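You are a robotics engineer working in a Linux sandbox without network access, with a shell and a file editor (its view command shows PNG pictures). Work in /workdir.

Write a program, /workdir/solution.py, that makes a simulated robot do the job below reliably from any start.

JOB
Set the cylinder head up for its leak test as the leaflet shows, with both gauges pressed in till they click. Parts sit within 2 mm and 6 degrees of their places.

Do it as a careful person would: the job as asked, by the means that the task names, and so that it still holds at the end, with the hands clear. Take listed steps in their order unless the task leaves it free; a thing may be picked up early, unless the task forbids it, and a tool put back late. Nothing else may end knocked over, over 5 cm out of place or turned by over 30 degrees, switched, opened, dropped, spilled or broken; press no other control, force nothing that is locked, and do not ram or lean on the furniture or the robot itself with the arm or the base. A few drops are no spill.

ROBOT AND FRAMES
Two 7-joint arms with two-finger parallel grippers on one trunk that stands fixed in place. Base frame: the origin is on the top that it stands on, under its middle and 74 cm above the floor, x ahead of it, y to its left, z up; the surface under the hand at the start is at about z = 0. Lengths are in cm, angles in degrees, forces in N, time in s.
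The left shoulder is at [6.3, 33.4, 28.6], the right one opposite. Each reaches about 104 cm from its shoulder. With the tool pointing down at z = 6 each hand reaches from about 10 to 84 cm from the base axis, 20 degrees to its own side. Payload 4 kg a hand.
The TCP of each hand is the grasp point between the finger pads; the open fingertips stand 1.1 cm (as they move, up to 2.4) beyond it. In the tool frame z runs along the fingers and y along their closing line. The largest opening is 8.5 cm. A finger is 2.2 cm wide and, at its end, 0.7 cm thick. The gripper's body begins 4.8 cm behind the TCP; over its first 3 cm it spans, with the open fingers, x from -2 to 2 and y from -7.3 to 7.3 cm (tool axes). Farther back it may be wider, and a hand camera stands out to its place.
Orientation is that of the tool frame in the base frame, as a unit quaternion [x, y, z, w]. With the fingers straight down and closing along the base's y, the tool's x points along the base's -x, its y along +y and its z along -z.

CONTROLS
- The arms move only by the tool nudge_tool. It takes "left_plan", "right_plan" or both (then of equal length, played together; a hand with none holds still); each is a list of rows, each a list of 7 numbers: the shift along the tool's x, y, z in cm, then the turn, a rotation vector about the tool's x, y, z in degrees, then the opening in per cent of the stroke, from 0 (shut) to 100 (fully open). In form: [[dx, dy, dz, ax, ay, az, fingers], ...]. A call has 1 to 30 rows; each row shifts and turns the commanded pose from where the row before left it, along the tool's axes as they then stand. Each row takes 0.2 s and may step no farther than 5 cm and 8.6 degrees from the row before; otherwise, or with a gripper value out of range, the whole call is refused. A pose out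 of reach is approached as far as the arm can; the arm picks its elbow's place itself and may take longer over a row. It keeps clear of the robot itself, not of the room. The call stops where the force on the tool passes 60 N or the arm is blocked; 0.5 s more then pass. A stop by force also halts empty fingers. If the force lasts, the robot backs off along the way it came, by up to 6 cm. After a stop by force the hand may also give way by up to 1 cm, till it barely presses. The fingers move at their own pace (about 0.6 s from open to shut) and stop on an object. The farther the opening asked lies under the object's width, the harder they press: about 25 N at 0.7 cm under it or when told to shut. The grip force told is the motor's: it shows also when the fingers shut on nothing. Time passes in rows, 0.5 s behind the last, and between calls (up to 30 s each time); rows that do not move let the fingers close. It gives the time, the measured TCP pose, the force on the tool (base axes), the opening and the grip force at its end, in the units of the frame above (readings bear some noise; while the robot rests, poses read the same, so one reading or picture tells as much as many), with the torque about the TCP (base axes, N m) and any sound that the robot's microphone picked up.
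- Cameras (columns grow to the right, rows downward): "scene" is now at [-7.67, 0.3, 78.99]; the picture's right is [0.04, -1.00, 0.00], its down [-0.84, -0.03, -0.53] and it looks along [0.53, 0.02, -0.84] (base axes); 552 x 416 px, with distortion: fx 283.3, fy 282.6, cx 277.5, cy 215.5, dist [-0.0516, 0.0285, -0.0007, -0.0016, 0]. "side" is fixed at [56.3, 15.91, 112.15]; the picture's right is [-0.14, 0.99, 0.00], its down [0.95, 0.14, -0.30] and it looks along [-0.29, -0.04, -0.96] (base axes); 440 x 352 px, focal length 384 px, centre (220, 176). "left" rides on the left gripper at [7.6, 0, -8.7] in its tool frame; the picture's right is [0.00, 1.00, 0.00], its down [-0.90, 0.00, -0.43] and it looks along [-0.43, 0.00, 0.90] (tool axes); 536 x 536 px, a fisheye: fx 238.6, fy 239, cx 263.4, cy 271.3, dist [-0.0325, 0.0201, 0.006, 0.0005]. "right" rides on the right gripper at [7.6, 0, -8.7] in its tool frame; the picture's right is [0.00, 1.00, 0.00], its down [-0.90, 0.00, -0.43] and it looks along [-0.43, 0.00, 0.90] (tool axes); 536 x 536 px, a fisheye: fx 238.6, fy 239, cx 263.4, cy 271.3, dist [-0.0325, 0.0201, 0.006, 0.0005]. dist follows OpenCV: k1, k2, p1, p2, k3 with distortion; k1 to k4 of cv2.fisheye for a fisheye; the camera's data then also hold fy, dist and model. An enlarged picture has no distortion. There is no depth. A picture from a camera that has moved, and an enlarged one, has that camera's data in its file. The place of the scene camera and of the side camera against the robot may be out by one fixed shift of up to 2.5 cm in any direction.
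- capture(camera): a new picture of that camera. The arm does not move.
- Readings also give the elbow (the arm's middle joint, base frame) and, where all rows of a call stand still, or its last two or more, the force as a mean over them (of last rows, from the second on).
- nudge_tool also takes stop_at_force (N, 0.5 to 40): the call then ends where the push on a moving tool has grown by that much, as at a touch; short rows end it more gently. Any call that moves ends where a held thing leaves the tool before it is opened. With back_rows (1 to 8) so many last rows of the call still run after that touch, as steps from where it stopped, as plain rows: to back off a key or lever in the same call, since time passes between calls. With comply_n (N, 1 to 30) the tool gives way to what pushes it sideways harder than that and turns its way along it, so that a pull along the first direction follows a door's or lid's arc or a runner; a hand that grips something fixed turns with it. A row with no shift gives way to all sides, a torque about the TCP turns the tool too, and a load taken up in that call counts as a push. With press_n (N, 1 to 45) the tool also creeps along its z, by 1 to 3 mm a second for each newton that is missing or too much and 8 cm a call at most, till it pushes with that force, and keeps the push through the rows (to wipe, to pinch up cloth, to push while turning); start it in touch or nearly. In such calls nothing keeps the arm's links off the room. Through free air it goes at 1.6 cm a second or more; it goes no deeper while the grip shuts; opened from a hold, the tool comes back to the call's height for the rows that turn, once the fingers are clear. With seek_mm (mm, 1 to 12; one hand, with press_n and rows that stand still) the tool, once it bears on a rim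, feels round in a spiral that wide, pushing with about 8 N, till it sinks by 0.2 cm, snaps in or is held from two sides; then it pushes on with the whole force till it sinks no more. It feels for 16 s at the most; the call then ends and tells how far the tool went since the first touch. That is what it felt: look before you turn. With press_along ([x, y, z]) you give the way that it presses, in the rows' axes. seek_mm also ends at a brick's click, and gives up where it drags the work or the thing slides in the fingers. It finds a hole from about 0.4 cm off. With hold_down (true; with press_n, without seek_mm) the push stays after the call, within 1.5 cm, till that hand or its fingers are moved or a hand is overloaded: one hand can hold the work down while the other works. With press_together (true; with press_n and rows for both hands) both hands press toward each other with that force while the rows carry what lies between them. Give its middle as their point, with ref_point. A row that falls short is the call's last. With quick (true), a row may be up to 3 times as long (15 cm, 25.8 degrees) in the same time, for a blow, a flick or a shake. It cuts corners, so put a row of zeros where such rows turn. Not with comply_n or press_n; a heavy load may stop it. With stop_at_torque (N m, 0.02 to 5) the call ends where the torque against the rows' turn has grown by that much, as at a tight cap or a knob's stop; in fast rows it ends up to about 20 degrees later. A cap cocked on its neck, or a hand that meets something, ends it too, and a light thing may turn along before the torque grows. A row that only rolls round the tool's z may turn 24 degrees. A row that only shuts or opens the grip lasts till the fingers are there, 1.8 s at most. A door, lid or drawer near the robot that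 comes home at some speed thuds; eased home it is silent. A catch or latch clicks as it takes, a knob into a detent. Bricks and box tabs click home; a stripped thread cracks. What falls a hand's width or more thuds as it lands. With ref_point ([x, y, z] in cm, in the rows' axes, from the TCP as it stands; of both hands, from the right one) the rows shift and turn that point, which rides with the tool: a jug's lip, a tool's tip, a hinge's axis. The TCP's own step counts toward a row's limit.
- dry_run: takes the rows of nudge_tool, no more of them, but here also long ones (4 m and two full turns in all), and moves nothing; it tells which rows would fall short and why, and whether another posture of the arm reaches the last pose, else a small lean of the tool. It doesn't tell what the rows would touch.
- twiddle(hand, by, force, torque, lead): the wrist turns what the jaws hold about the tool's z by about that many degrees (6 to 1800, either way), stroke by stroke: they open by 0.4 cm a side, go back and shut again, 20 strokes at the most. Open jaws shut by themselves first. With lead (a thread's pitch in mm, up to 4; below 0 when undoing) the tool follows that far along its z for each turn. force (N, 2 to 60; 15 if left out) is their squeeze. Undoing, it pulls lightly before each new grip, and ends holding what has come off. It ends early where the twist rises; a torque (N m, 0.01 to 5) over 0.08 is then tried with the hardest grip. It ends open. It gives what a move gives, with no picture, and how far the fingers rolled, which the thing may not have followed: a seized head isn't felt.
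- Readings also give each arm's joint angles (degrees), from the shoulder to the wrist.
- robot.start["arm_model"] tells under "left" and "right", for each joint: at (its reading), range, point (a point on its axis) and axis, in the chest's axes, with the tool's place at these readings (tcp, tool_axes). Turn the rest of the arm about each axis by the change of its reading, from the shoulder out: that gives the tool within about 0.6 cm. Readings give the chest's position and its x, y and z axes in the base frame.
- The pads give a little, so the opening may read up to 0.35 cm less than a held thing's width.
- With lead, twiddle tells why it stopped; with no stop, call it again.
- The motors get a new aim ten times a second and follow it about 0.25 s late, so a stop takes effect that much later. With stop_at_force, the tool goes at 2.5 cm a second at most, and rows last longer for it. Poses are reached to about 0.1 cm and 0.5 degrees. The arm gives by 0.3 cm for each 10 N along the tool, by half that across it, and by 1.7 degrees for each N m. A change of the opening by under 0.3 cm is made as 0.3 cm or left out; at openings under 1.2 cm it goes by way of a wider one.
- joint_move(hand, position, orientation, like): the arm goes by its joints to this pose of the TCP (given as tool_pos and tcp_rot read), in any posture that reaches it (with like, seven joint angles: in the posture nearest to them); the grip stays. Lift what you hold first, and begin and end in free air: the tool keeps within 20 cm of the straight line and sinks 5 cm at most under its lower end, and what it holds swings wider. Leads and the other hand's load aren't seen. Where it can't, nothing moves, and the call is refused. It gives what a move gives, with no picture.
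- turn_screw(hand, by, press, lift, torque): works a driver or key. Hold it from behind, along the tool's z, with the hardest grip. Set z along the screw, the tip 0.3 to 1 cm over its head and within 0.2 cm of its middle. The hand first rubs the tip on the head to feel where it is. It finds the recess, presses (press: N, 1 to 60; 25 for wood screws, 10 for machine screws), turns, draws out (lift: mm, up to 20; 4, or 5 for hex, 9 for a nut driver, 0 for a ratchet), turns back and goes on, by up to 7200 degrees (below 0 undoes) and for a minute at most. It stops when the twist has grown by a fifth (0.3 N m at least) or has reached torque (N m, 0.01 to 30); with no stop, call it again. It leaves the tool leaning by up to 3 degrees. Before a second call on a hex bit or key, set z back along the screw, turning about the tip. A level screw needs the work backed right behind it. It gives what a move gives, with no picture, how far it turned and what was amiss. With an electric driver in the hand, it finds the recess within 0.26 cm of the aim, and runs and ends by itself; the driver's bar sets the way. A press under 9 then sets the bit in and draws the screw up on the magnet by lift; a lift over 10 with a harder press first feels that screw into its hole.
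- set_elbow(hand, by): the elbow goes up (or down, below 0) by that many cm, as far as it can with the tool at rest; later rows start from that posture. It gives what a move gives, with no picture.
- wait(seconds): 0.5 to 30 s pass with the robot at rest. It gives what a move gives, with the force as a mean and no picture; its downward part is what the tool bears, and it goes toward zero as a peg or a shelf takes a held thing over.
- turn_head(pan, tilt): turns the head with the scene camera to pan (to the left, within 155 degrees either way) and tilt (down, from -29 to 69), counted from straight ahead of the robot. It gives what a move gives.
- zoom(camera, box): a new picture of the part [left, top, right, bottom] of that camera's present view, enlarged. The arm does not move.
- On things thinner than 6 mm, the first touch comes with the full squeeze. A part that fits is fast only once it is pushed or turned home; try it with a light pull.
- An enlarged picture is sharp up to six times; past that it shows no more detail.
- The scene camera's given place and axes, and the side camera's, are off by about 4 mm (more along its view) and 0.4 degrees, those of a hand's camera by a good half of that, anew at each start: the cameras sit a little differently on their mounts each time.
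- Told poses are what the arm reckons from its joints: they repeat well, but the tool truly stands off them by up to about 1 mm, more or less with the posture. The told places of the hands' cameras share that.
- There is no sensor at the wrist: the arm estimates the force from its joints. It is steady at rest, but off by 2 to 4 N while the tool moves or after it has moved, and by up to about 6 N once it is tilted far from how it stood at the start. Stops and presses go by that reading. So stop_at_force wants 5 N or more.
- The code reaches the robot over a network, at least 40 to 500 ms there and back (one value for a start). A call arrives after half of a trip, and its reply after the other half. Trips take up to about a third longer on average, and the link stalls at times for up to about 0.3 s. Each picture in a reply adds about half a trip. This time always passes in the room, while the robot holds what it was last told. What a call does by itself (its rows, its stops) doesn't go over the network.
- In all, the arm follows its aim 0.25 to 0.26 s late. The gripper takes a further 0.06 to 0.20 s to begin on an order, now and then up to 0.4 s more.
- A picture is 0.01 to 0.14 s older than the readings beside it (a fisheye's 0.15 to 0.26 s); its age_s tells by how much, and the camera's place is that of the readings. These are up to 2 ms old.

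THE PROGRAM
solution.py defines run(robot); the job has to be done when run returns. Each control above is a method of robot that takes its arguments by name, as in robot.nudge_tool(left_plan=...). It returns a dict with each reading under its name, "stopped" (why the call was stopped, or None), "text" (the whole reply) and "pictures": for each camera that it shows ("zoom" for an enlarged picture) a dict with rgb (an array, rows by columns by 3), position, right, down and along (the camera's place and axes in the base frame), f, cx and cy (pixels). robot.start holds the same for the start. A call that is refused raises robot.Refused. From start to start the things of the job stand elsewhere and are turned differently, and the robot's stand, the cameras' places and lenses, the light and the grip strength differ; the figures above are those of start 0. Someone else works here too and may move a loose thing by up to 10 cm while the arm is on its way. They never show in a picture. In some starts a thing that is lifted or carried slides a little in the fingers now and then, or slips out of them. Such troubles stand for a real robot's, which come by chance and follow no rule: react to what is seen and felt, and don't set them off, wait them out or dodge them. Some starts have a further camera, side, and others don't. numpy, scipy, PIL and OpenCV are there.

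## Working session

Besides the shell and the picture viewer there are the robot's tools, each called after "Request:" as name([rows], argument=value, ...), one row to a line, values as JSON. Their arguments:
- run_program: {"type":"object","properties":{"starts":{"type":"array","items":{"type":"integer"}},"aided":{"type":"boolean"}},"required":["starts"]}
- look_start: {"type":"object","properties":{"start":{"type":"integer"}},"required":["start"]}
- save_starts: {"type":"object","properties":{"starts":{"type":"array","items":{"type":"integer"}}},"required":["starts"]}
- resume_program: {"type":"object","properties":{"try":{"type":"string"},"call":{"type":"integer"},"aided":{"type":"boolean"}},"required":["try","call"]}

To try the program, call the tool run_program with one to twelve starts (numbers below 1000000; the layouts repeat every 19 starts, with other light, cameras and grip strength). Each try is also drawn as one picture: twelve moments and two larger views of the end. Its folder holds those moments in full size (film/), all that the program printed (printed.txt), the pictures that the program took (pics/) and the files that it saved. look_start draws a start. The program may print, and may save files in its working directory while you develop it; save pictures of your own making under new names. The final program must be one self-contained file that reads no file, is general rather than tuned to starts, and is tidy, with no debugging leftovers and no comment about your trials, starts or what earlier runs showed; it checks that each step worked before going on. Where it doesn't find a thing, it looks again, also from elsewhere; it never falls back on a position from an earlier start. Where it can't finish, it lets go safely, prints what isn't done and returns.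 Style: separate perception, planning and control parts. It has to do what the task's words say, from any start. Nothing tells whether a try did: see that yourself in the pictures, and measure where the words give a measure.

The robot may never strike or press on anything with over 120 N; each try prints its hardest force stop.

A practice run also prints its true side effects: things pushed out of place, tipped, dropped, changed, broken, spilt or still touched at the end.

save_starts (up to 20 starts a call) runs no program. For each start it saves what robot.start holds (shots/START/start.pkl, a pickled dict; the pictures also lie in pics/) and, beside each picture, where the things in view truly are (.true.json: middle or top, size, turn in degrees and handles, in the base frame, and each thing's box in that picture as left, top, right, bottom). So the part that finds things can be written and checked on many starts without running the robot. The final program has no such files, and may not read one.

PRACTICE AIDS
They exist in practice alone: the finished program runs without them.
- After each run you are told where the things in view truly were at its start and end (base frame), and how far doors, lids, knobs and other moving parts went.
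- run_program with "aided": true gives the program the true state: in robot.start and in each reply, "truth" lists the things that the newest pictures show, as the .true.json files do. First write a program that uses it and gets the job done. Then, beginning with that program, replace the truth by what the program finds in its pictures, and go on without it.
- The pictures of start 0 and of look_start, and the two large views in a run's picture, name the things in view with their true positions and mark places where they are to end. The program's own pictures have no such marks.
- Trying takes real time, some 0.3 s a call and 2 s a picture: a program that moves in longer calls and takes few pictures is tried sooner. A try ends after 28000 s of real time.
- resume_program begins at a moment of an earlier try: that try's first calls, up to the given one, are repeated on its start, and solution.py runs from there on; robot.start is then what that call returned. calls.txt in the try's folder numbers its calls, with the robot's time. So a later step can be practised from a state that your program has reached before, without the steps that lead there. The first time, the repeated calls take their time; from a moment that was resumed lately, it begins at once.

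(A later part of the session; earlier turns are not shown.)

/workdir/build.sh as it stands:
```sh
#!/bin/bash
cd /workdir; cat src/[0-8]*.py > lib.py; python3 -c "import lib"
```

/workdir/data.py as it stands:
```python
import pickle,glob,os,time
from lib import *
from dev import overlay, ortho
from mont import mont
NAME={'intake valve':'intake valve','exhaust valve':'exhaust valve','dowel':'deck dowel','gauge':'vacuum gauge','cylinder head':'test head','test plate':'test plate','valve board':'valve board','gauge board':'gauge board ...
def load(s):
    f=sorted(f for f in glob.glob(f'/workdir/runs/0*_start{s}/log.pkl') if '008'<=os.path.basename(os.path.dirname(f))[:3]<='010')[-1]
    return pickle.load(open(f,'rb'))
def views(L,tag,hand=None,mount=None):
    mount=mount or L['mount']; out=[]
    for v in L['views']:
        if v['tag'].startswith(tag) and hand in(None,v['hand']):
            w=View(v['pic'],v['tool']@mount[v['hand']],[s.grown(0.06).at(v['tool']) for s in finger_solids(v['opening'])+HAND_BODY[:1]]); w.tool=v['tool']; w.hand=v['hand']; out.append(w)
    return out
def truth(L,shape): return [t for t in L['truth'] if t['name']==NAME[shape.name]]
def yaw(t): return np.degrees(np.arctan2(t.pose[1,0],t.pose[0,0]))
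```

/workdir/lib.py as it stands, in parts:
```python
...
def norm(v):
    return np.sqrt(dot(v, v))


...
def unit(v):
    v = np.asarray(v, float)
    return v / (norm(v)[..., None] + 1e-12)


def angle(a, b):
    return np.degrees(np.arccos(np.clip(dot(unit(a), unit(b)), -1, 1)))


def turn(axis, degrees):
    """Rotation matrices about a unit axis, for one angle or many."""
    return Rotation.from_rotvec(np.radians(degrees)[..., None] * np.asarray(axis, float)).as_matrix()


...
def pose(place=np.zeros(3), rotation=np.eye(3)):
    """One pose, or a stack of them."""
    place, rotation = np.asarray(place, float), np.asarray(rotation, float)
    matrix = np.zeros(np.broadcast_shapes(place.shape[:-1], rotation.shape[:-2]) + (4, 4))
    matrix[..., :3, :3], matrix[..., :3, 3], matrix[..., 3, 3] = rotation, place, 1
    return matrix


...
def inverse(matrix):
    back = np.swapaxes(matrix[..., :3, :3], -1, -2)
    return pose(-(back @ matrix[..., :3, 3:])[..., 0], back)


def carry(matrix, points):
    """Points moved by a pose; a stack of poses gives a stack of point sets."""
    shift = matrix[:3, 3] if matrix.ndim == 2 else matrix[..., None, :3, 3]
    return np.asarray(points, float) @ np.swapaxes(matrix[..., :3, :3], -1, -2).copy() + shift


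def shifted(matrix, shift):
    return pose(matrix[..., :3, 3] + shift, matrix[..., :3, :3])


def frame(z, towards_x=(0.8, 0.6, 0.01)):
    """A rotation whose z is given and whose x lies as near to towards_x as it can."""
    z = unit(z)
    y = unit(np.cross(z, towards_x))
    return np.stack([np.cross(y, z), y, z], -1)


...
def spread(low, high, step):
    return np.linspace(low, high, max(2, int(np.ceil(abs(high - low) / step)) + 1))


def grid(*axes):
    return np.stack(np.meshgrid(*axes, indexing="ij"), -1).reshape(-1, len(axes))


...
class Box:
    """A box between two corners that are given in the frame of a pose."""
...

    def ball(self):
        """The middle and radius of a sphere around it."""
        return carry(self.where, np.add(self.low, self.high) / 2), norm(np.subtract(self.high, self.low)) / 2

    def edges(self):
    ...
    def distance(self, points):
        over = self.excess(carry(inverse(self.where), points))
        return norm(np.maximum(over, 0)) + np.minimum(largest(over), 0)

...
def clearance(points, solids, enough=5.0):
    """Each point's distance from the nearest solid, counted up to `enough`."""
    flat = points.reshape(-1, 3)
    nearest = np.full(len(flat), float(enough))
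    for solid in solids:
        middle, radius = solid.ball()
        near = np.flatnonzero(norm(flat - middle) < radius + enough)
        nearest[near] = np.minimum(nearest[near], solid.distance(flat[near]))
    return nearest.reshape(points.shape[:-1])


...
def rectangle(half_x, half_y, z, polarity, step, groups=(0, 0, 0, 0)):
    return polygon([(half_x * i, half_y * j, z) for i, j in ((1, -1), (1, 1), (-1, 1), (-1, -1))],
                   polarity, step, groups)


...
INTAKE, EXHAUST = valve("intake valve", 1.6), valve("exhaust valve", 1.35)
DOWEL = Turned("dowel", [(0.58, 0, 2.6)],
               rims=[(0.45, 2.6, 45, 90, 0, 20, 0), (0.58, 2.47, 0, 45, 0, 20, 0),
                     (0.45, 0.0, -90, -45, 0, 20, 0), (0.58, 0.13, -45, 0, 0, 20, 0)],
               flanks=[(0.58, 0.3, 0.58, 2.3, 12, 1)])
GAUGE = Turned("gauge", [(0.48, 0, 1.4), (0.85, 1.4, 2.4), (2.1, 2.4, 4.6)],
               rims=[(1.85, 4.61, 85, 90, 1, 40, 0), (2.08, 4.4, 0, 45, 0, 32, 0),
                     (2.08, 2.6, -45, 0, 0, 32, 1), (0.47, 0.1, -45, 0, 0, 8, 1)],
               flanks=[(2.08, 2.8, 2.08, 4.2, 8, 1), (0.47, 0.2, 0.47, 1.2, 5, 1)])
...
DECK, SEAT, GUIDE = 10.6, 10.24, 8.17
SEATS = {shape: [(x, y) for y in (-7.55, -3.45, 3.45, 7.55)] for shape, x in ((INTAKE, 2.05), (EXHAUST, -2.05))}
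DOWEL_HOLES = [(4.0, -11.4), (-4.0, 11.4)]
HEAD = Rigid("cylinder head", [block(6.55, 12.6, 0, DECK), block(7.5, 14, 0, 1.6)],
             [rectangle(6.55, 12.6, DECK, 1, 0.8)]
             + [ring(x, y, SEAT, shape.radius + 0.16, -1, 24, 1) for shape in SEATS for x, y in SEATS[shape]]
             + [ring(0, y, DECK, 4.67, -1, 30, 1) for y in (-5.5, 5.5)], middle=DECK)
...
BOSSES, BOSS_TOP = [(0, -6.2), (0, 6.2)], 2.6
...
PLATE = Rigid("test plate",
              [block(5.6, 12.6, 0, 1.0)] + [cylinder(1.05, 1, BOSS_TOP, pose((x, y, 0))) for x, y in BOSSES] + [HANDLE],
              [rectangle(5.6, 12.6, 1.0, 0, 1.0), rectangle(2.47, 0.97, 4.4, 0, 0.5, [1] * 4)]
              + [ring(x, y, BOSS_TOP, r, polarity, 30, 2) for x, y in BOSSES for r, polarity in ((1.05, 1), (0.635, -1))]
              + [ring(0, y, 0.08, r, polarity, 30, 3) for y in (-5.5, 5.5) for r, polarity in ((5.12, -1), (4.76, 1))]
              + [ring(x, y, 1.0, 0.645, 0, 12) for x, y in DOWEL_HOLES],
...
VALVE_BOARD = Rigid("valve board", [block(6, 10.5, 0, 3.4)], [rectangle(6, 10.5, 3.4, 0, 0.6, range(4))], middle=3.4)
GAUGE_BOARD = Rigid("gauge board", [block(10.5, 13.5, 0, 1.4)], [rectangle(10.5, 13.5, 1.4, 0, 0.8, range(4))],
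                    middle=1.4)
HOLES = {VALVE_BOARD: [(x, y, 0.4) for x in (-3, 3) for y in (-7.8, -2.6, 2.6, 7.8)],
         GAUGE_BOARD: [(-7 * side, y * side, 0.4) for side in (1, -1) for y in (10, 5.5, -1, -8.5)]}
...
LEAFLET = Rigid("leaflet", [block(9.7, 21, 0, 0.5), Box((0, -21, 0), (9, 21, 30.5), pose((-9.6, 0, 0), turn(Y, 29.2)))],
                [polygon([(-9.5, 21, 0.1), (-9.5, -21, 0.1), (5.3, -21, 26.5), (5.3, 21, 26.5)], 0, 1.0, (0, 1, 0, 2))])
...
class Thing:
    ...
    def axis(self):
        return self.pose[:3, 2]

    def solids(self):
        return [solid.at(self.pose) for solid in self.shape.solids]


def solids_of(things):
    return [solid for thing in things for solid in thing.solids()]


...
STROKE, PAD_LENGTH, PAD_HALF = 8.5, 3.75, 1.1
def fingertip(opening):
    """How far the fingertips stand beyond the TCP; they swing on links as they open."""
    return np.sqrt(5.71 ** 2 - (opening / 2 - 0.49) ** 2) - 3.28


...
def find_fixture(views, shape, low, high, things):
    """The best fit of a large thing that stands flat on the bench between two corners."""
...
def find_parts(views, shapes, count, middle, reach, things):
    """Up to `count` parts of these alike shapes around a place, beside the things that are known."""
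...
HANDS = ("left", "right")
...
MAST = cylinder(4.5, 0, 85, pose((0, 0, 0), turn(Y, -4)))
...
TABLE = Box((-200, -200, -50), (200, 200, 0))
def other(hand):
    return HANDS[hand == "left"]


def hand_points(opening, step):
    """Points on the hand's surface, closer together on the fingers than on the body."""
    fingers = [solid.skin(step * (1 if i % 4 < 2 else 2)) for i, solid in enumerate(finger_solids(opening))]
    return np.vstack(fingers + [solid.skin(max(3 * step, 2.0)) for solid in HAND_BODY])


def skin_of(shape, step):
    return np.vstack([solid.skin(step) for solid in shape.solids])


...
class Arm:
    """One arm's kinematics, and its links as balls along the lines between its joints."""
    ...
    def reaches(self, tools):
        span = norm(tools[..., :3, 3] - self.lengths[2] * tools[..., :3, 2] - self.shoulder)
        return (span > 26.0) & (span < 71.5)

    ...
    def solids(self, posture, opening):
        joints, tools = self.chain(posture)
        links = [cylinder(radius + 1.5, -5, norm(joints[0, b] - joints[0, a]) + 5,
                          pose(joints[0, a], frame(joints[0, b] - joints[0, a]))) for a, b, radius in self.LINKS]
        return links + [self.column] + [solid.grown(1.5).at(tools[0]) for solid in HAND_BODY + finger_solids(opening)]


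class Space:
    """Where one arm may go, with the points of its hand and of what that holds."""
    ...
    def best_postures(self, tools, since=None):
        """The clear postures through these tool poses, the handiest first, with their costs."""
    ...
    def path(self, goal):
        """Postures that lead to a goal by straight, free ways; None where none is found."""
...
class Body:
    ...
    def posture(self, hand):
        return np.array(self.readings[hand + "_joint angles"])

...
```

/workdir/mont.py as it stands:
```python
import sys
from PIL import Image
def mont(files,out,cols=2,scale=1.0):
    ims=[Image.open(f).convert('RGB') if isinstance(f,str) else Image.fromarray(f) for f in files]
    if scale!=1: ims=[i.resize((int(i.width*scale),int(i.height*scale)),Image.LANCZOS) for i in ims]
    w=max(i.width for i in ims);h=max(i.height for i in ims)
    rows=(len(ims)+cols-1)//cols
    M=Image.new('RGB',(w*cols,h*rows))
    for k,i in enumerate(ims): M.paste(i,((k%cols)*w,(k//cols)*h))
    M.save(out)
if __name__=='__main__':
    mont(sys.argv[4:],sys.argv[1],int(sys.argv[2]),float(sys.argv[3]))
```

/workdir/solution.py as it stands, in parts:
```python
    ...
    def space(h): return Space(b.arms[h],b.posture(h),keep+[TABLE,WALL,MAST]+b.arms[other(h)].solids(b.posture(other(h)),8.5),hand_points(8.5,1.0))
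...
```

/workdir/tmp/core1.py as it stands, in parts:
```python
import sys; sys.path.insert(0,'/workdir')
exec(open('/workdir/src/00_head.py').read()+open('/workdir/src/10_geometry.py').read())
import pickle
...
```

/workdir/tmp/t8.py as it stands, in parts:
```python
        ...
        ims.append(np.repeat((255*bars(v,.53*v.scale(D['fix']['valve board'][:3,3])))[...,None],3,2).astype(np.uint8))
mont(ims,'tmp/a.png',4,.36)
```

```bash
cd /workdir; export OMP_NUM_THREADS=1; python3 - <<'E'
s=open('src/10_geometry.py').read()
s=s.replace('''    def ball(self):
        """The middle and radius of a sphere around it."""
        return carry(self.where, np.add(self.low, self.high) / 2), norm(np.subtract(self.high, self.low)) / 2
''','''    def bounds(self):
        """The middle and half sides of an upright box around it."""
        half = np.abs(self.where[:3, :3]) @ np.subtract(self.high, self.low) / 2
        return carry(self.where, np.add(self.low, self.high) / 2), half
''')
s=s.replace('''    nearest = np.full(len(flat), float(enough))
    for solid in solids:
        middle, radius = solid.ball()
        near = np.flatnonzero(norm(flat - middle) < radius + enough)
        nearest[near] = np.minimum(nearest[near], solid.distance(flat[near]))
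''','''    nearest, columns = np.full(len(flat), float(enough)), flat.T.copy()
    for solid in solids:
        middle, half = solid.bounds()
        near = np.flatnonzero(np.abs(columns[2] - middle[2]) < half[2] + enough)
        for i in (1, 0):
            near = near[np.abs(columns[i, near] - middle[i]) < half[i] + enough]
        if len(near):
            nearest[near] = np.minimum(nearest[near], solid.distance(flat[near]))
''')
open('src/10_geometry.py','w').write(s)
s=open('src/50_arms.py').read()
s=s.replace('''def hand_points(opening, step):''','''@functools.lru_cache(None)
def hand_points(opening, step=0.4):''')
s=s.replace('''def skin_of(shape, step):''','''@functools.lru_cache(None)
def skin_of(shape, step=0.6):''')
open('src/50_arms.py','w').write(s)
E
cat > src/60_grips.py <<'E'


# =============================================================================
# Planning: where each part belongs, and how to take it and put it down
# =============================================================================

@dataclass(eq=False)
class Place:
    """Where a part belongs; heights count up from where it is home."""
    shape: object
    base: object            # the shape that it sits on
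    home: np.ndarray        # its pose in that shape's frame
    clear: float            # the height at which it is clear of the base
    entry: float            # the height at which it meets its hole
    short: float            # the height from which it may be let go
    push: float             # the force that it is put in with


PLACES = ([Place(shape, HEAD, pose((x, y, 1.6)), 9.0, 6.55, 4.6, 8) for shape in SEATS for x, y in SEATS[shape]]
          + [Place(DOWEL, HEAD, pose((x, y, DECK - 1.2)), 1.2, 1.2, 0.6, 10) for x, y in DOWEL_HOLES]
          + [Place(PLATE, HEAD, pose(DECK * Z), 1.4, 1.4, 0.0, 12)]
          + [Place(GAUGE, PLATE, pose((x, y, BOSS_TOP - 1.4)), 1.4, 1.4, 0.0, 36) for x, y in BOSSES])

STANDOFF, HOVER = 6.0, 3.0          # how far from a part, and over a place, the straight moves begin


@dataclass(eq=False)
class Grip:
    """A way to hold a shape: the tool's pose in the shape's frame, and the width between the pads."""
    tool: np.ndarray
    width: float
    cost: float


def grips(shape, low, high, width, heights, pitches, bites, cost=0.0):
    """Grips across the part of a shape between two heights, leaning by each pitch from its axis."""
    line_ = np.linspace(low * Z, high * Z, 27)
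    others = [solid for solid in shape.solids if solid.high[1] > width / 2 + 0.1]
    for height, pitch, bite, side in grid(heights, pitches, bites, (0, -0.5, 0.5)):
        tool = pose(height * Z, turn(Y, 180 + pitch)) @ pose((side, 0, bite - fingertip(width)))
        x, _, z = carry(inverse(tool), line_).T
        inside = np.minimum(PAD_HALF - np.abs(x), fingertip(width) - z)
        touch = np.mean(inside > 0.1) * (high - low)
        way_in = tool @ pose(-np.outer((0, 0.5, 1, 2, 3), Z))
        free = min(clearance(carry(way_in, hand_points(width + 0.6)), others).min(),
                   clearance(carry(tool, hand_points(width)), others).min())
        if free > 0.25 and inside.max() > 0.25 and touch > min(0.8, 0.9 * (high - low)):
            blind = max(0, 24 - abs(pitch - 36)) if shape in SEATS else 0
            yield Grip(tool, width, cost + 0.008 * abs(pitch) + 0.04 * blind + 0.2 * abs(side)
                       + max(0, 0.8 - inside.max()))


@functools.lru_cache(None)
def grips_of(shape):
    steep = (0, -15, 15, -30, 30, -45, 45, -60, 60, -75, 75)
    if shape is PLATE:
        return list(grips(shape, 1.5, 4.5, 2.0, [3.4], (0, -15, 15, -30, 30), [1.2]))
    if shape is GAUGE:
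        return list(grips(shape, 2.6, 4.4, 4.16, [3.6], steep, (0.5, 0.9)))
    if shape is DOWEL:
        return list(grips(shape, 0.13, 2.47, 1.16, (1.7, 2.1), steep + (-85, 85), (0.1, 0.35)))
    flat = [sign * pitch for pitch in (60, 75, 90, 110, 135) for sign in (1, -1)]
    return (list(grips(shape, 8.5, 8.8, 2 * shape.radius, [8.65], steep, (0.5, 0.9)))
            + list(grips(shape, 0.5, 7.3, 0.53, (6.0, 4.5, 2.5), flat, [0.4], cost=0.5)))


def spins(shape):
    """The turns that leave a shape as it is."""
    return pose(rotation=turn(Z, (0, 180) if shape is PLATE else np.arange(0, 360, 15)))


def levelled(shape, where):
    """The same pose of a turned shape, with its y level."""
    return where if shape is PLATE else pose(where[:3, 3], frame(where[:3, 2], Z + 0.1 * X))


def release_width(shape):
    return (2.0 if shape is PLATE else 2 * shape.radius) + 1.0


@dataclass
class Put:
    """The part's pose when home, the height over that at which it is let go, and where the way in begins."""
    home: np.ndarray
    short: float
    hover: np.ndarray
    posture: np.ndarray
    cost: float


def plan_puts(space, shape, hold, homes, clear, most_short, enough=4):
    """Ways to put a part down at one of some poses, the best first; `hold` is the tool's pose in its frame."""
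    homes = (homes[:, None] @ spins(shape)).reshape(-1, 4, 4)
    homes = homes[((homes @ hold)[:, 2, 2] < 0.05) & space.arm.reaches(homes @ hold)]
    if not len(homes):
        return []
    tools, shorts, rise = homes @ hold, spread(0, most_short, 0.3), (clear + HOVER) * Z
    points = hand_points(release_width(shape), 0.8)
    lowest = np.full(len(tools), np.inf)
    for short in shorts:
        open_ = np.flatnonzero(np.isinf(lowest))
        lowest[open_[space.gaps(shifted(tools[open_], short * Z), points, 1.0) > 0.25]] = short
    found = []
    for home, tool, short in zip(homes, tools, lowest):
        way = [shifted(tool, rise), shifted(tool, min(short, clear) * Z)]
        postures, costs = space.best_postures(way) if np.isfinite(short) else ([], [])
        if len(costs) and space.gaps(way[0], points) > 1.5:
            room = space.gaps(way[1], hand_points(0, 0.8)[-200:], 3.0)
            found.append(Put(home, short, way[0], postures[0, 0], costs[0] + 0.1 * short + 0.2 * (3 - room)))
    return sorted(found, key=lambda put: put.cost)[:enough]


@dataclass
class Pick:
    """How to take a part: the tool's pose at it, the opening on the way in and the way out."""
    part: Thing
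    grip: Grip
    tool: np.ndarray
    opening: float
    lift: np.ndarray
    posture: np.ndarray
    cost: float

    @property
    def standoff(self):
        return self.tool @ pose(-STANDOFF * Z)


def holds(space, part):
    """The grips on a part for which the hand has room, as (cost, grip, tool, opening), the best first."""
    found = []
    for grip in grips_of(part.shape):
        tools = levelled(part.shape, part.pose) @ spins(part.shape) @ grip.tool
        tools = tools[(tools[:, 2, 2] < -0.35) & (np.abs(tools[:, 2, 1]) < 0.6) & space.arm.reaches(tools)]
        shut = space.gaps(tools, hand_points(grip.width), 1.0)
        tools, shut = tools[shut > 0.08], shut[shut > 0.08]
        for play in (0.8, 0.3):
            points = hand_points(grip.width + 2 * play)
            gaps = np.min([shut] + [space.gaps(tools @ pose(-back * Z), points, 1.0) for back in (0, 1.5, 3.5)], 0)
            costs = (grip.cost + 1.5 * (0.8 - np.minimum(gaps, 0.8)) + 0.3 / (gaps + 0.2) + (0.8 - play)
                     + 0.5 * (1 + tools[:, 2, 2]) + np.abs(tools[:, 2, 1]))
            found += [(cost, grip, tool, grip.width + 2 * play) for cost, tool in zip(costs[gaps > 0.08], tools[gaps > 0.08])]
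            tools, shut = tools[gaps < 0.6], shut[gaps < 0.6]
    return sorted(found, key=lambda entry: entry[0])


def way_out(space, part, tool, width, overhangs):
    """The shortest straight lift that takes a held part into free air past the solids that may overhang it."""
    skin = carry(inverse(tool) @ part.pose, skin_of(part.shape))
    upright = part.axis[2] > 0.99
    for way in [Z] if upright else unit([Z, Z - tool[:3, 2], *(Z + 0.7 * turn(Z, np.arange(0, 360, 45)) @ X)]):
        lengths = np.arange(0, 16.1, 1.0)
        tools = shifted(tool, np.outer(lengths, way))
        fingers = space.gaps(tools, hand_points(width, 0.8), 3.0)
        rub = clearance(carry(tools, skin), overhangs, 1.0).min(1)
        free = np.flatnonzero((np.minimum(fingers, space.gaps(tools, skin, 3.0)) > 2.4) & (lengths > 3))
        if len(free) and fingers[:free[0]].min() > 0.05 and rub[:free[0]].min() > min(rub[0], 0.1) - 0.15:
            return lengths[free[0]] * way
    return None


def plan_picks(space, part, overhangs, put_cost, enough=8):
    """Ways to take a part, the best first; `put_cost` tells how well a grip serves to put it down."""
    found, put_cost = [], functools.lru_cache(None)(put_cost)
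    for cost, grip, tool, opening in holds(space, part):
        if len(found) >= enough and cost > found[0].cost - 1.0 or len(found) >= 3 * enough:
            break
        standoff = tool @ pose(-STANDOFF * Z)
        if not len(space.best_postures([standoff, tool])[1]) or space.gaps(standoff, hand_points(opening, 0.8)) < 1.0:
            continue
        lift = way_out(space, part, tool, grip.width, overhangs) if np.isfinite(put_cost(grip)) else None
        postures, costs = ([], []) if lift is None else space.best_postures([standoff, tool, shifted(tool, lift)])
        if len(costs):
            found.append(Pick(part, grip, tool, opening, lift, postures[0, 0], cost + costs[0] + put_cost(grip)))
            found.sort(key=lambda pick: pick.cost)
    return found
E
./build.sh; cat > tmp/t9.py <<'E'
import sys; sys.path.insert(0,'/workdir')
from data import *
for s in map(int,sys.argv[1:]):
    L=load(s); D=pickle.load(open(f'tmp/fix{s}.pkl','rb')); F=D['fix']
    things=[Thing(HEAD,D['head']),Thing(LEAFLET,F['leaflet'])]
    for tag,board,kinds in(('valve',VALVE_BOARD,[((INTAKE,EXHAUST),8)]),('gauge',GAUGE_BOARD,[((PLATE,),1),((GAUGE,),2),((DOWEL,),2)])):
        V=views(L,tag,None,D['mount']); c=F[board.name][:3,3]
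        things.append(find_fixture(V,board,c-4,c+4,things))
        for shapes,n in kinds: things+=find_parts(V,shapes,n,c,25,things)
    pickle.dump(dict(start=L['start'],things=[(t.shape.name,t.pose) for t in things]),open(f'tmp/world{s}.pkl','wb'))
E
(python3 tmp/t9.py 0 1 2 3 4 5 6 7 8 9 > tmp/o1 &  python3 tmp/t9.py 10 11 12 13 14 15 16 17 18 > tmp/o2; wait); cat tmp/o1 tmp/o2; python3 -c "
from lib import *
import time
for s in (INTAKE,EXHAUST,DOWEL,GAUGE,PLATE):
    t=time.time(); print(s.name,len(grips_of(s)),time.time()-t)
print(len(hand_points(3.)),len(hand_points(3.,.8)))"
```

```text
intake valve 146 0.1432185173034668
exhaust valve 146 0.15518450736999512
dowel 57 0.022899150848388672
gauge 66 0.012120962142944336
test plate 15 0.011899471282958984
1297 494
```

```bash
cd /workdir; export OMP_NUM_THREADS=1; cat > tmp/t10.py <<'E'
import sys; sys.path.insert(0,'/workdir')
from data import *
SH={s.name:s for s in(HEAD,LEAFLET,VALVE_BOARD,GAUGE_BOARD,INTAKE,EXHAUST,DOWEL,GAUGE,PLATE)}
def desc(p):
    z=p.grip.tool[:3,2]; pitch=np.degrees(np.arctan2(-z[0],-z[2]))
    return '%s%.0f:%s%.0f/%.1f'%(p.part.shape.name[0],angle(p.part.axis,Z),'s' if p.grip.width<.6 else '',pitch,p.cost)
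for s in map(int,sys.argv[1:]):
    W=pickle.load(open(f'tmp/world{s}.pkl','rb')); things=[Thing(SH[n],P) for n,P in W['things']]
    arms={h:Arm(W['start'],h) for h in HANDS}; head=things[0]; done=[]; out=[]; t0=time.time()
    wall=Box((head.pose[0,3]+39,-200,-50),(150,200,200))
    for place in PLACES:
        hand='left' if place.shape in SEATS else 'right'
        base=head if place.base is HEAD else [t for t in done if t.shape is PLATE][0]
        home=base.pose@place.home
        def space(without): return Space(arms[hand],W['start'][hand+'_joint angles'],[TABLE,wall,MAST,arms[other(hand)].column]+solids_of(t for t in things if t is not without),hand_points(8.5,1.))
        best=None
        for part in sorted([t for t in things if t.shape is place.shape and t not in done],key=lambda t:-t.middle[2]):
            sp=space(part)
            def put_cost(g):
                p=plan_puts(sp,place.shape,g.tool,home[None],place.clear,place.short); return p[0].cost if p else np.inf
            over=solids_of(t for t in things if t is not part and t.shape not in HOLES)+[arms[hand].column]
            P=plan_picks(sp,part,over,put_cost)
            if P: best=P[0]; break
            else: out.append('(no %s)'%part.middle.round(1))
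        if best is None: out.append('FAIL'); 
        else:
            out.append(desc(best)); best.part.pose=home; done.append(best.part)
    print(s,*out,'t%.0f'%(time.time()-t0),flush=True)
E
(timeout 560 python3 tmp/t10.py 0 1 2 3 4 5 6 7 8 9 > tmp/o1 2>&1 & timeout 560 python3 tmp/t10.py 10 11 12 13 14 15 16 17 18 > tmp/o2 2>&1; wait); cat tmp/o1 tmp/o2
```

```text
0 i0:-0/1.5 (no [35.4 21.6  2.6]) (no [26.6 40.6  1. ]) i81:-15/3.9 (no [35.4 21.6  2.6]) (no [26.6 40.6  1. ]) FAIL (no [35.4 21.6  2.6]) (no [26.6 40.6  1. ]) FAIL e0:-0/1.6 e1:-0/1.7 e0:-0/1.5 e83:s75/5.8 d1:-0/2.5 (no [ 35.1 -11.7   1.2]) FAIL t6:-0/1.1 g0:15/1.6 g1:15/1.6 t37
1 i0:15/1.9 i1:-0/1.4 i1:-0/1.5 i58:60/3.0 e0:-0/1.4 e0:-0/2.0 e1:-0/1.9 (no [18.  34.8  4.5]) FAIL d6:-0/3.3 d2:15/1.7 t0:-0/1.2 g1:-0/1.2 g0:-15/1.4 t44
2 i1:-0/1.4 i0:-15/2.2 i0:-0/1.5 i69:-30/2.5 e1:15/1.9 e0:-0/1.5 e1:15/2.3 e83:60/4.4 (no [ 43.3 -17.6   1.3]) (no [ 19.5 -36.4   1.3]) FAIL (no [ 43.3 -17.6   1.3]) (no [ 19.5 -36.4   1.3]) FAIL t0:-0/1.1 g1:15/1.2 g1:15/1.6 t40
3 i0:-15/2.5 i0:-30/2.9 i4:15/2.6 (no [16.9 25.9  0.9]) FAIL e0:-15/2.5 e1:-0/2.3 e0:-15/2.8 e0:15/2.9 d0:15/3.2 d1:60/4.8 t0:15/1.6 g1:30/1.8 g0:30/1.6 t34
4 i0:-0/1.7 i1:15/2.1 i0:-0/1.7 (no [20.2 35.3  0.9]) FAIL e0:-0/1.7 e0:15/2.0 e1:-0/1.7 (no [19.4 19.8  0.7]) FAIL d1:15/3.1 (no [ 22.  -28.4   1.6]) FAIL t9:-0/1.4 g0:30/1.5 g1:15/1.6 t33
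5 i0:-0/1.5 i0:-0/1.6 i4:-0/1.7 i82:-60/3.2 e0:-0/1.6 e83:-45/4.5 e83:-45/5.1 FAIL d0:-0/2.2 (no [ 30.9 -11.5   1.3]) FAIL t6:-0/1.3 g1:15/1.5 g0:15/1.6 t40
6 i2:15/2.0 i1:-0/1.5 i65:60/4.7 i58:60/3.0 e1:-0/1.6 e2:-15/2.2 e4:-0/1.4 e83:75/5.2 (no [34.8 -6.5  1.3]) d1:-0/2.0 (no [34.8 -6.5  1.3]) FAIL t0:-0/1.2 g1:15/1.4 g0:30/1.7 t38
7 i1:-0/1.4 i0:-0/1.3 i1:-0/1.3 i69:60/2.7 e1:-0/1.6 e1:-0/1.4 e1:-0/1.3 e84:60/3.7 d2:15/3.1 d2:15/2.9 t10:-0/1.2 g1:30/1.5 g1:15/1.5 t36
8 i0:-0/1.3 i1:15/1.7 i1:-0/1.3 i0:15/1.7 e1:-0/1.3 e0:-0/1.3 e0:-0/1.6 e0:15/1.7 d1:15/3.1 (no [ 23.3 -26.5   1.6]) FAIL t0:-0/1.4 g2:15/1.6 g1:15/1.7 t38
9 i0:15/1.8 i0:15/1.9 i1:-0/1.3 i81:-75/5.3 e1:15/1.9 e83:-45/3.9 (no [34.  40.5  0.8]) (no [31.4 16.9  0.7]) FAIL (no [34.  40.5  0.8]) (no [31.4 16.9  0.7]) FAIL d1:15/3.2 d1:15/3.2 t0:-0/1.1 g1:15/1.5 g0:30/1.6 t39
10 i0:15/2.0 i1:-0/1.8 i1:-0/1.7 i4:-0/2.0 e0:15/1.9 e73:-15/4.3 e59:60/3.9 (no [22.1 35.4  0.8]) FAIL (no [ 24.1 -16.7   1.3]) d1:30/2.8 (no [ 24.1 -16.7   1.3]) FAIL t0:15/1.3 g0:15/1.5 g1:15/1.6 t41
11 i0:-15/2.2 i1:15/2.0 i58:-60/4.0 (no [15.8 28.8  0.9]) FAIL e0:-15/2.1 e0:-15/2.3 e0:-0/1.7 (no [15.1 32.1  2.1]) FAIL d1:15/2.8 (no [ 25.5 -11.6   1.4]) FAIL t0:-0/1.3 g1:30/1.5 g1:30/1.9 t36
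12 i1:-15/2.2 i1:-15/2.1 i69:-75/6.3 FAIL e0:-15/2.3 e0:-15/2.1 e82:-30/3.8 e82:-30/4.4 d1:15/3.8 d2:-0/2.3 t0:-15/2.1 g1:-30/2.4 g1:-30/2.3 t34
13 i0:-0/1.6 i0:-15/2.2 i0:15/2.1 i81:60/4.1 e1:-0/1.5 e0:15/1.7 e0:15/2.1 e83:75/3.8 (no [ 43.5 -30.5   1.3]) (no [ 19.8 -38.7   1.2]) FAIL (no [ 43.5 -30.5   1.3]) (no [ 19.8 -38.7   1.2]) FAIL t0:15/1.1 g1:15/1.3 g1:15/1.4 t41
14 i1:-0/1.2 i0:-0/1.1 i1:-0/1.2 i58:60/3.4 e1:-0/1.2 e0:-0/1.2 e1:-0/1.3 e1:-0/1.2 d1:-0/2.3 d2:-0/1.1 t6:-0/0.9 g1:15/1.3 g1:15/1.6 t36
15 i1:-0/1.3 i0:-0/1.5 i1:-0/1.5 i1:-0/1.4 e0:-0/1.4 (no [25.3 26.9  4.4]) (no [22.6 39.2  0.8]) e83:s-75/6.6 (no [25.3 26.9  4.4]) (no [22.6 39.2  0.8]) FAIL (no [25.3 26.9  4.4]) (no [22.6 39.2  0.8]) FAIL (no [ 38.6 -11.9   1.2]) (no [ 28.7 -11.2   0.5]) FAIL (no [ 38.6 -11.9   1.2]) (no [ 28.7 -11.2   0.5]) FAIL t6:-0/1.2 g1:15/1.6 g89:45/2.8 t41
16 i2:-0/1.3 i2:-0/1.2 i69:s-75/6.1 i80:75/3.3 e2:-0/1.2 e0:-0/1.2 e2:-0/1.3 e0:-0/1.2 d0:-0/1.5 (no [ 48.5 -13.3   1.2]) FAIL t5:-0/1.0 g2:15/1.3 g0:15/1.6 t33
17 i1:-30/2.8 i1:15/1.8 i2:15/2.5 (no [29.9 22.9  1. ]) FAIL e2:15/2.5 e2:15/2.1 (no [16.4 26.3  0.8]) e82:60/4.4 (no [16.4 26.3  0.8]) FAIL (no [ 24.9 -41.2   1.2]) (no [ 17.8 -11.6   1.2]) FAIL (no [ 24.9 -41.2   1.2]) (no [ 17.8 -11.6   1.2]) FAIL t0:15/1.3 g1:30/1.5 g0:30/1.7 t33
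18 i1:-0/1.8 i0:-0/1.6 i0:-0/1.6 i3:-0/1.7 e0:-0/1.7 e72:-60/4.4 (no [41.3 39.5  0.8]) (no [26.9 24.5  0.8]) FAIL (no [41.3 39.5  0.8]) (no [26.9 24.5  0.8]) FAIL d4:15/3.2 d2:-0/2.6 t5:-0/1.1 g0:15/1.3 g1:15/1.5 t37
```

```bash
cd /workdir; export OMP_NUM_THREADS=1; cat > tmp/t11.py <<'E'
import sys; sys.path.insert(0,'/workdir')
from data import *
SH={s.name:s for s in(HEAD,LEAFLET,VALVE_BOARD,GAUGE_BOARD,INTAKE,EXHAUST,DOWEL,GAUGE,PLATE)}
COL={HEAD:(150,150,150),LEAFLET:(220,220,160),VALVE_BOARD:(200,120,120),GAUGE_BOARD:(200,120,120),INTAKE:(0,90,255),EXHAUST:(0,0,0),DOWEL:(255,90,0),GAUGE:(90,0,140),PLATE:(0,160,160)}
ims=[]
for s in map(int,sys.argv[1:]):
    W=pickle.load(open(f'tmp/world{s}.pkl','rb')); things=[Thing(SH[n],P) for n,P in W['things']]
    k=7; im=np.full((52*k,108*k,3),255,np.uint8); y0=things[0].pose[1,3]+52
    S=[(sol,COL[t.shape]) for t in things for sol in t.solids()]+[(Arm(W['start'],h).column,(180,180,180)) for h in HANDS]
    for sol,c in S:
        p=sol.skin(.3); px=np.c_[(y0-p[:,1])*k,(54-p[:,0])*k]
        cv2.polylines(im,[cv2.convexHull((px*16).astype(np.int32))],True,c,1,cv2.LINE_AA,4)
    for t in things[2:]:
        if t.shape in SEATS and angle(t.axis,Z)>3: cv2.putText(im,'%.0f'%angle(t.axis,Z),(int((y0-t.middle[1])*k),int((54-t.middle[0])*k)),0,.4,(255,0,0))
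    cv2.putText(im,str(s),(5,20),0,.7,(255,0,0),2); cv2.rectangle(im,(0,0),(108*k-1,52*k-1),(0,0,0)); ims.append(im)
mont(ims,'tmp/a.png',2,1)
E
python3 tmp/t11.py 0 2 3 4 5 6 9 10; cp tmp/a.png tmp/b.png;  python3 tmp/t11.py 1 11 12 13 15 16 17 18
```

```text
(no output)
```

View /workdir/tmp/b.png

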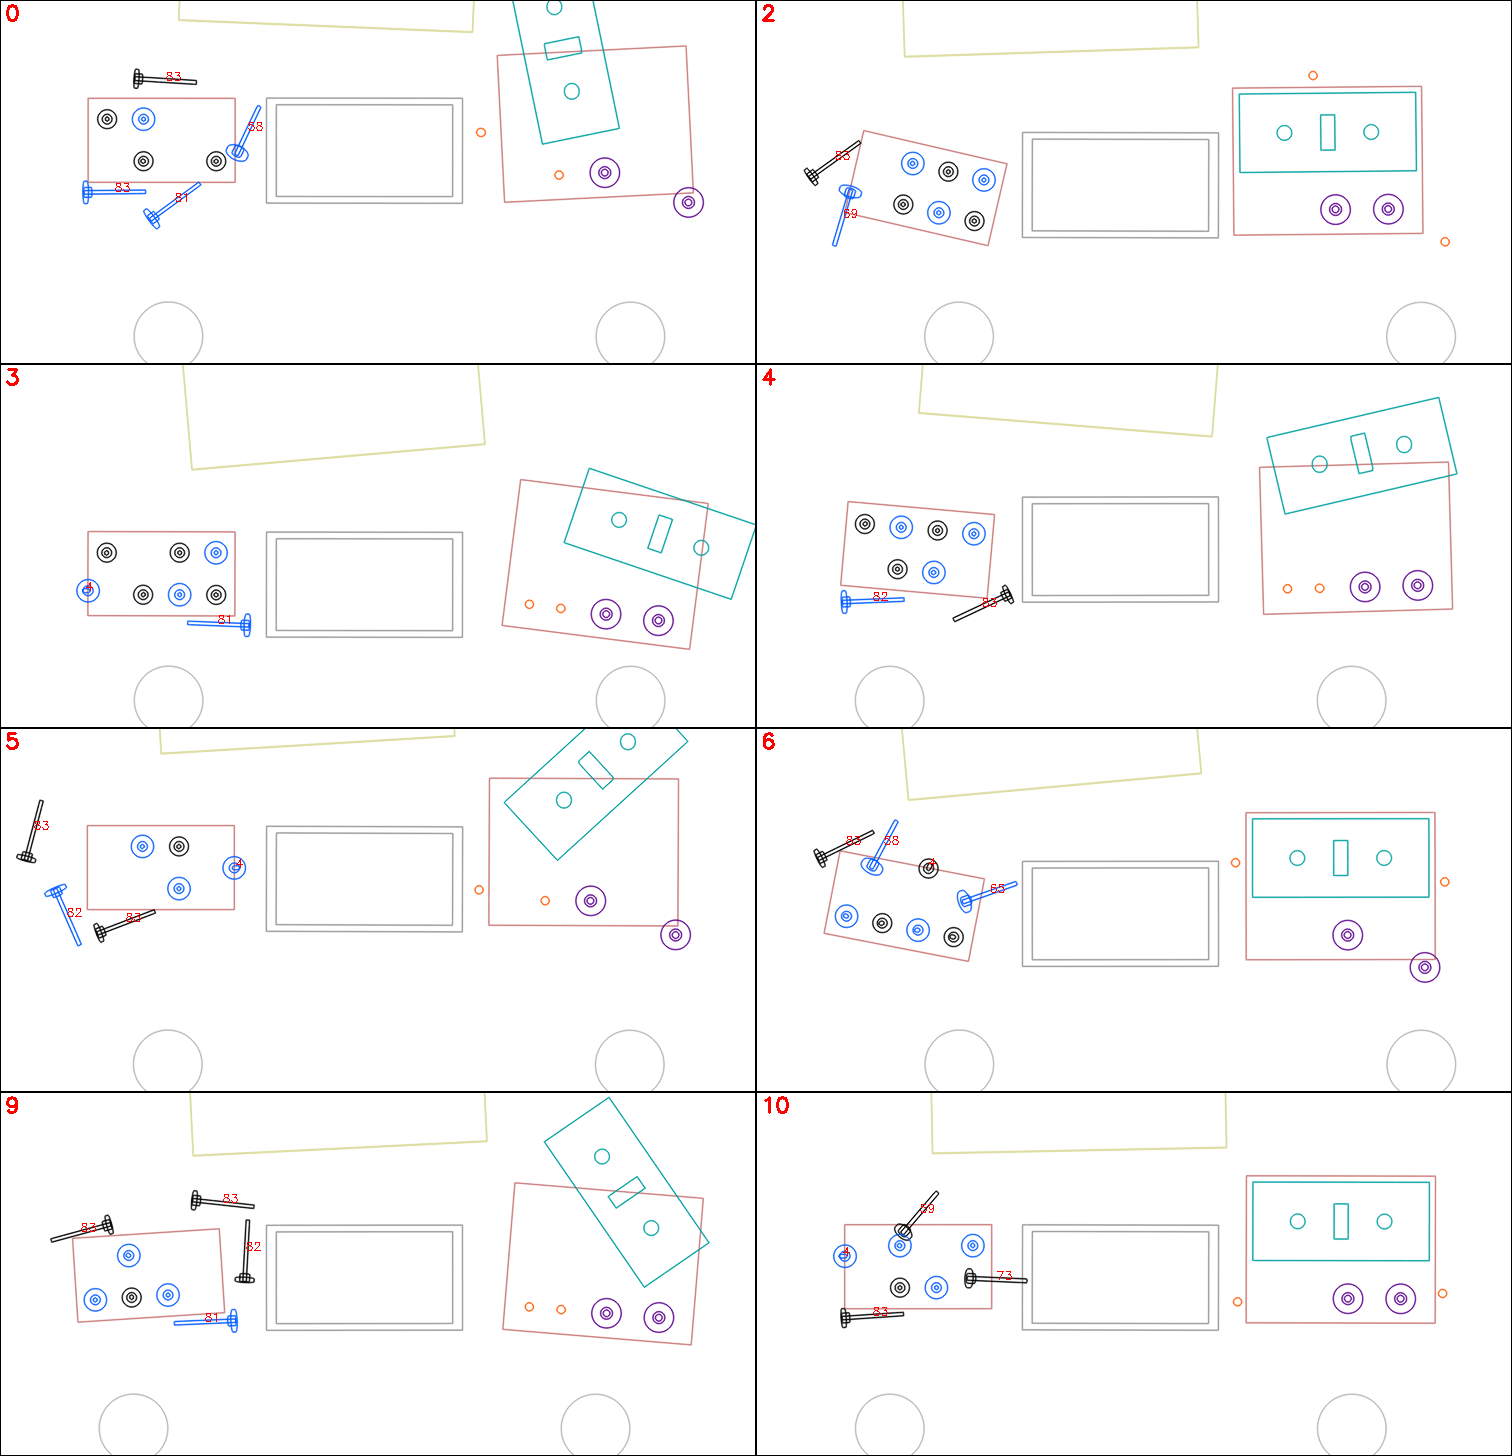

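View /workdir/tmp/a.png

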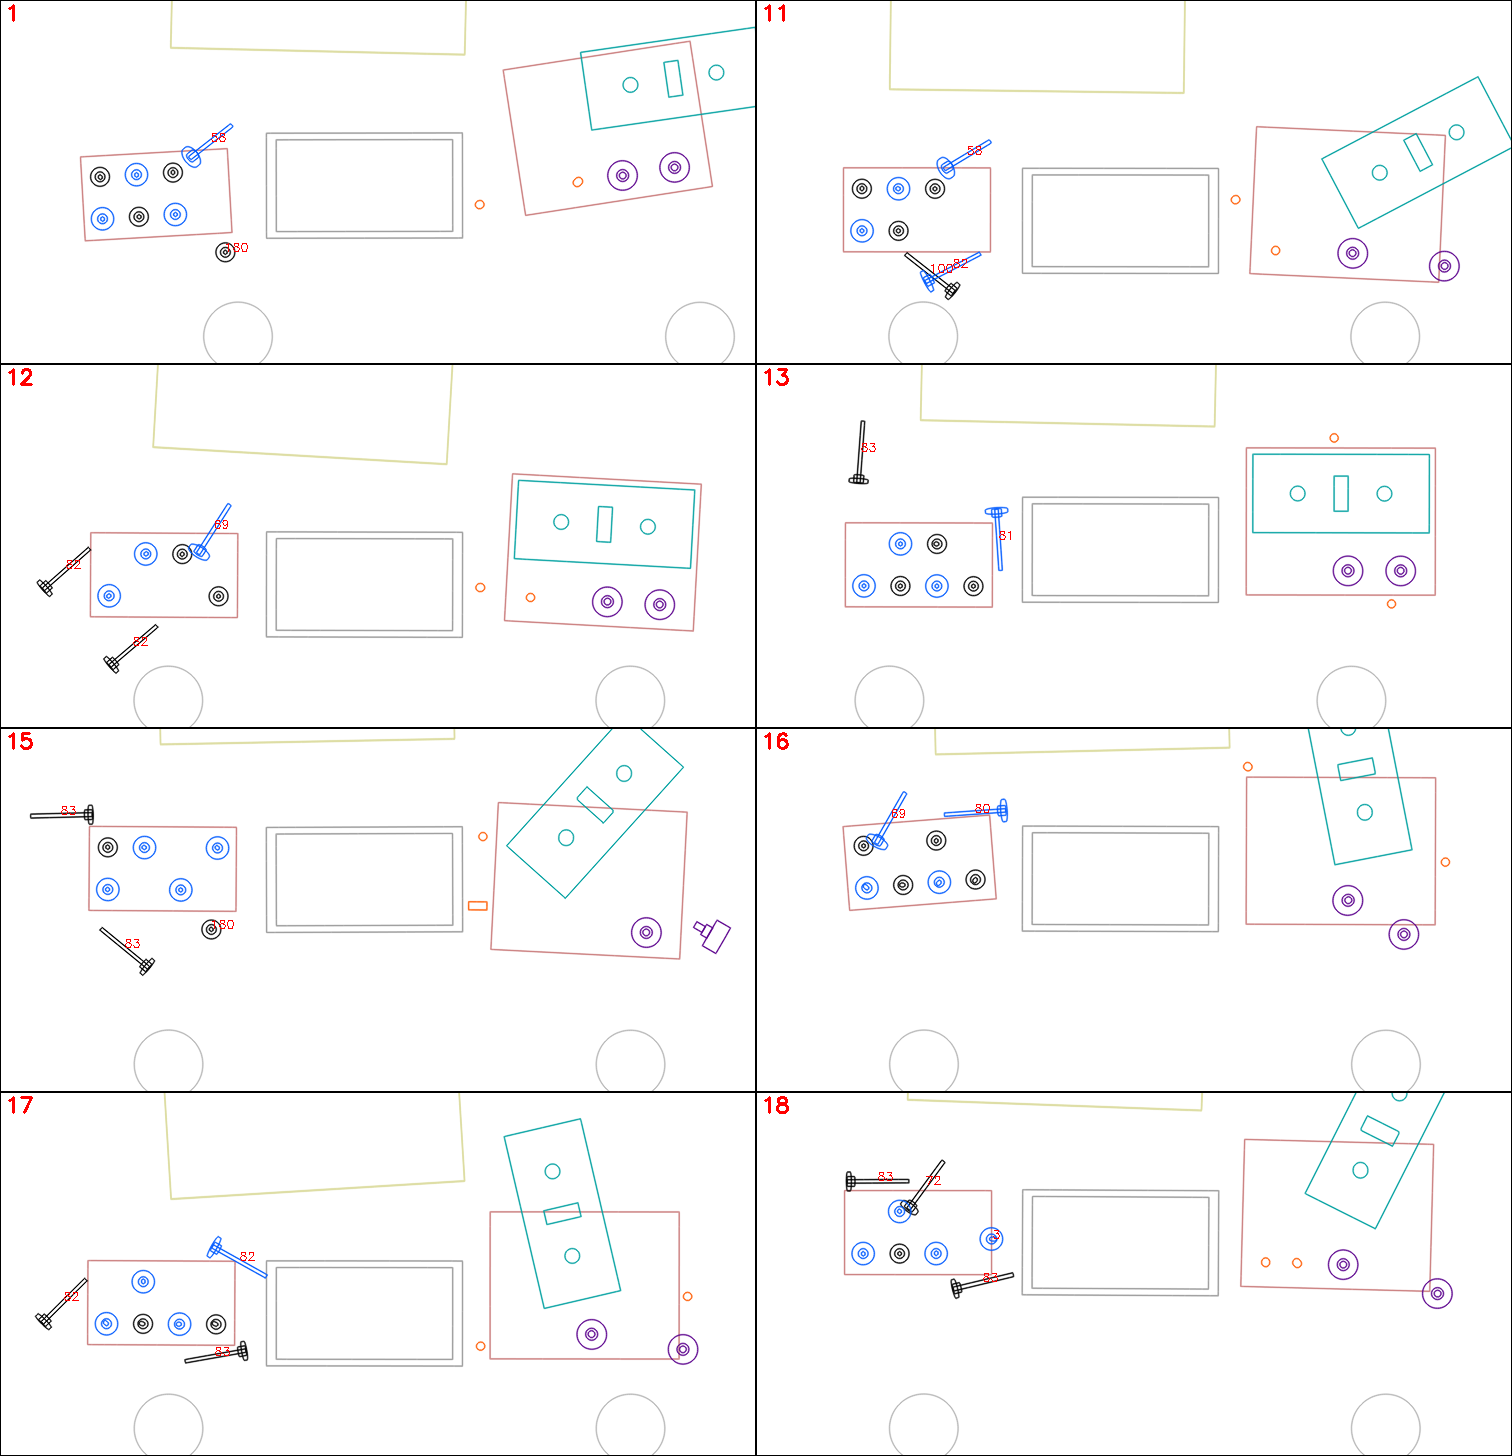

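```bash
cd /workdir; export OMP_NUM_THREADS=1; cat > tmp/t12.py <<'E'
import sys; sys.path.insert(0,'/workdir')
from data import *
SH={s.name:s for s in(HEAD,LEAFLET,VALVE_BOARD,GAUGE_BOARD,INTAKE,EXHAUST,DOWEL,GAUGE,PLATE)}
s=int(sys.argv[1]); C=np.array(list(map(float,sys.argv[2:4])))
W=pickle.load(open(f'tmp/world{s}.pkl','rb')); things=[Thing(SH[n],P) for n,P in W['things']]
part=min(things,key=lambda t:norm(t.middle[:2]-C)); hand='left' if part.shape in SEATS else 'right'
arms={h:Arm(W['start'],h) for h in HANDS}; head=things[0]
sp=Space(arms[hand],W['start'][hand+'_joint angles'],[TABLE,MAST]+solids_of(t for t in things if t is not part),hand_points(8.5,1.))
print(part.shape.name,part.pose.round(2))
t0=time.time();H=holds(sp,part); print(len(H),time.time()-t0)
place=[p for p in PLACES if p.shape is part.shape][0]
over=solids_of(t for t in things if t is not part and t.shape not in HOLES)+[arms[hand].column]
for cost,g,tool,op in H[:12]:
    z=g.tool[:3,2]; so=tool@pose(-6*Z)
    print('%.2f'%cost,'w',g.width,'pitch %.0f'%np.degrees(np.arctan2(-z[0],-z[2])),tool[:3,2].round(2),tool[:3,0].round(1),op,len(sp.best_postures([so,tool])[1]),round(sp.gaps(so,hand_points(op,.8)),1),way_out(sp,part,tool,g.width,over),len(plan_puts(sp,part.shape,g.tool,(head.pose@place.home)[None],place.clear,place.short)))
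E
python3 tmp/t12.py 2 19.5 -36.4; python3 tmp/t12.py 0 35.4 21.6;  python3 tmp/t12.py 0 35.1 -11.7
```

```text
dowel [[ 1.000e+00  0.000e+00  1.000e-02  1.951e+01]
 [ 0.000e+00 -1.000e+00  1.000e-02 -3.646e+01]
 [ 1.000e-02 -1.000e-02 -1.000e+00  2.550e+00]
 [ 0.000e+00  0.000e+00  0.000e+00  1.000e+00]]
0 0.5942263603210449
intake valve [[ 0.55 -0.35 -0.76 38.78]
 [ 0.81  0.47  0.36 20.04]
 [ 0.23 -0.81  0.53  0.25]
 [ 0.    0.    0.    1.  ]]
2 1.7038853168487549
3.19 w 3.2 pitch 60 [-0.13 -0.23 -0.96] [-1.   0.3  0.1] 4.800000000000001 48 0.9 [0.58740013 1.048065   8.91944622] 4
3.19 w 3.2 pitch -60 [-0.13 -0.23 -0.96] [ 1.  -0.3 -0.1] 4.800000000000001 50 0.9 [0.58740013 1.048065   8.91944622] 4
dowel [[ 1.000e+00  0.000e+00 -1.000e-02  3.515e+01]
 [ 0.000e+00 -1.000e+00 -4.000e-02 -1.163e+01]
 [-1.000e-02  4.000e-02 -1.000e+00  2.490e+00]
 [ 0.000e+00  0.000e+00  0.000e+00  1.000e+00]]
0 0.5966281890869141
```

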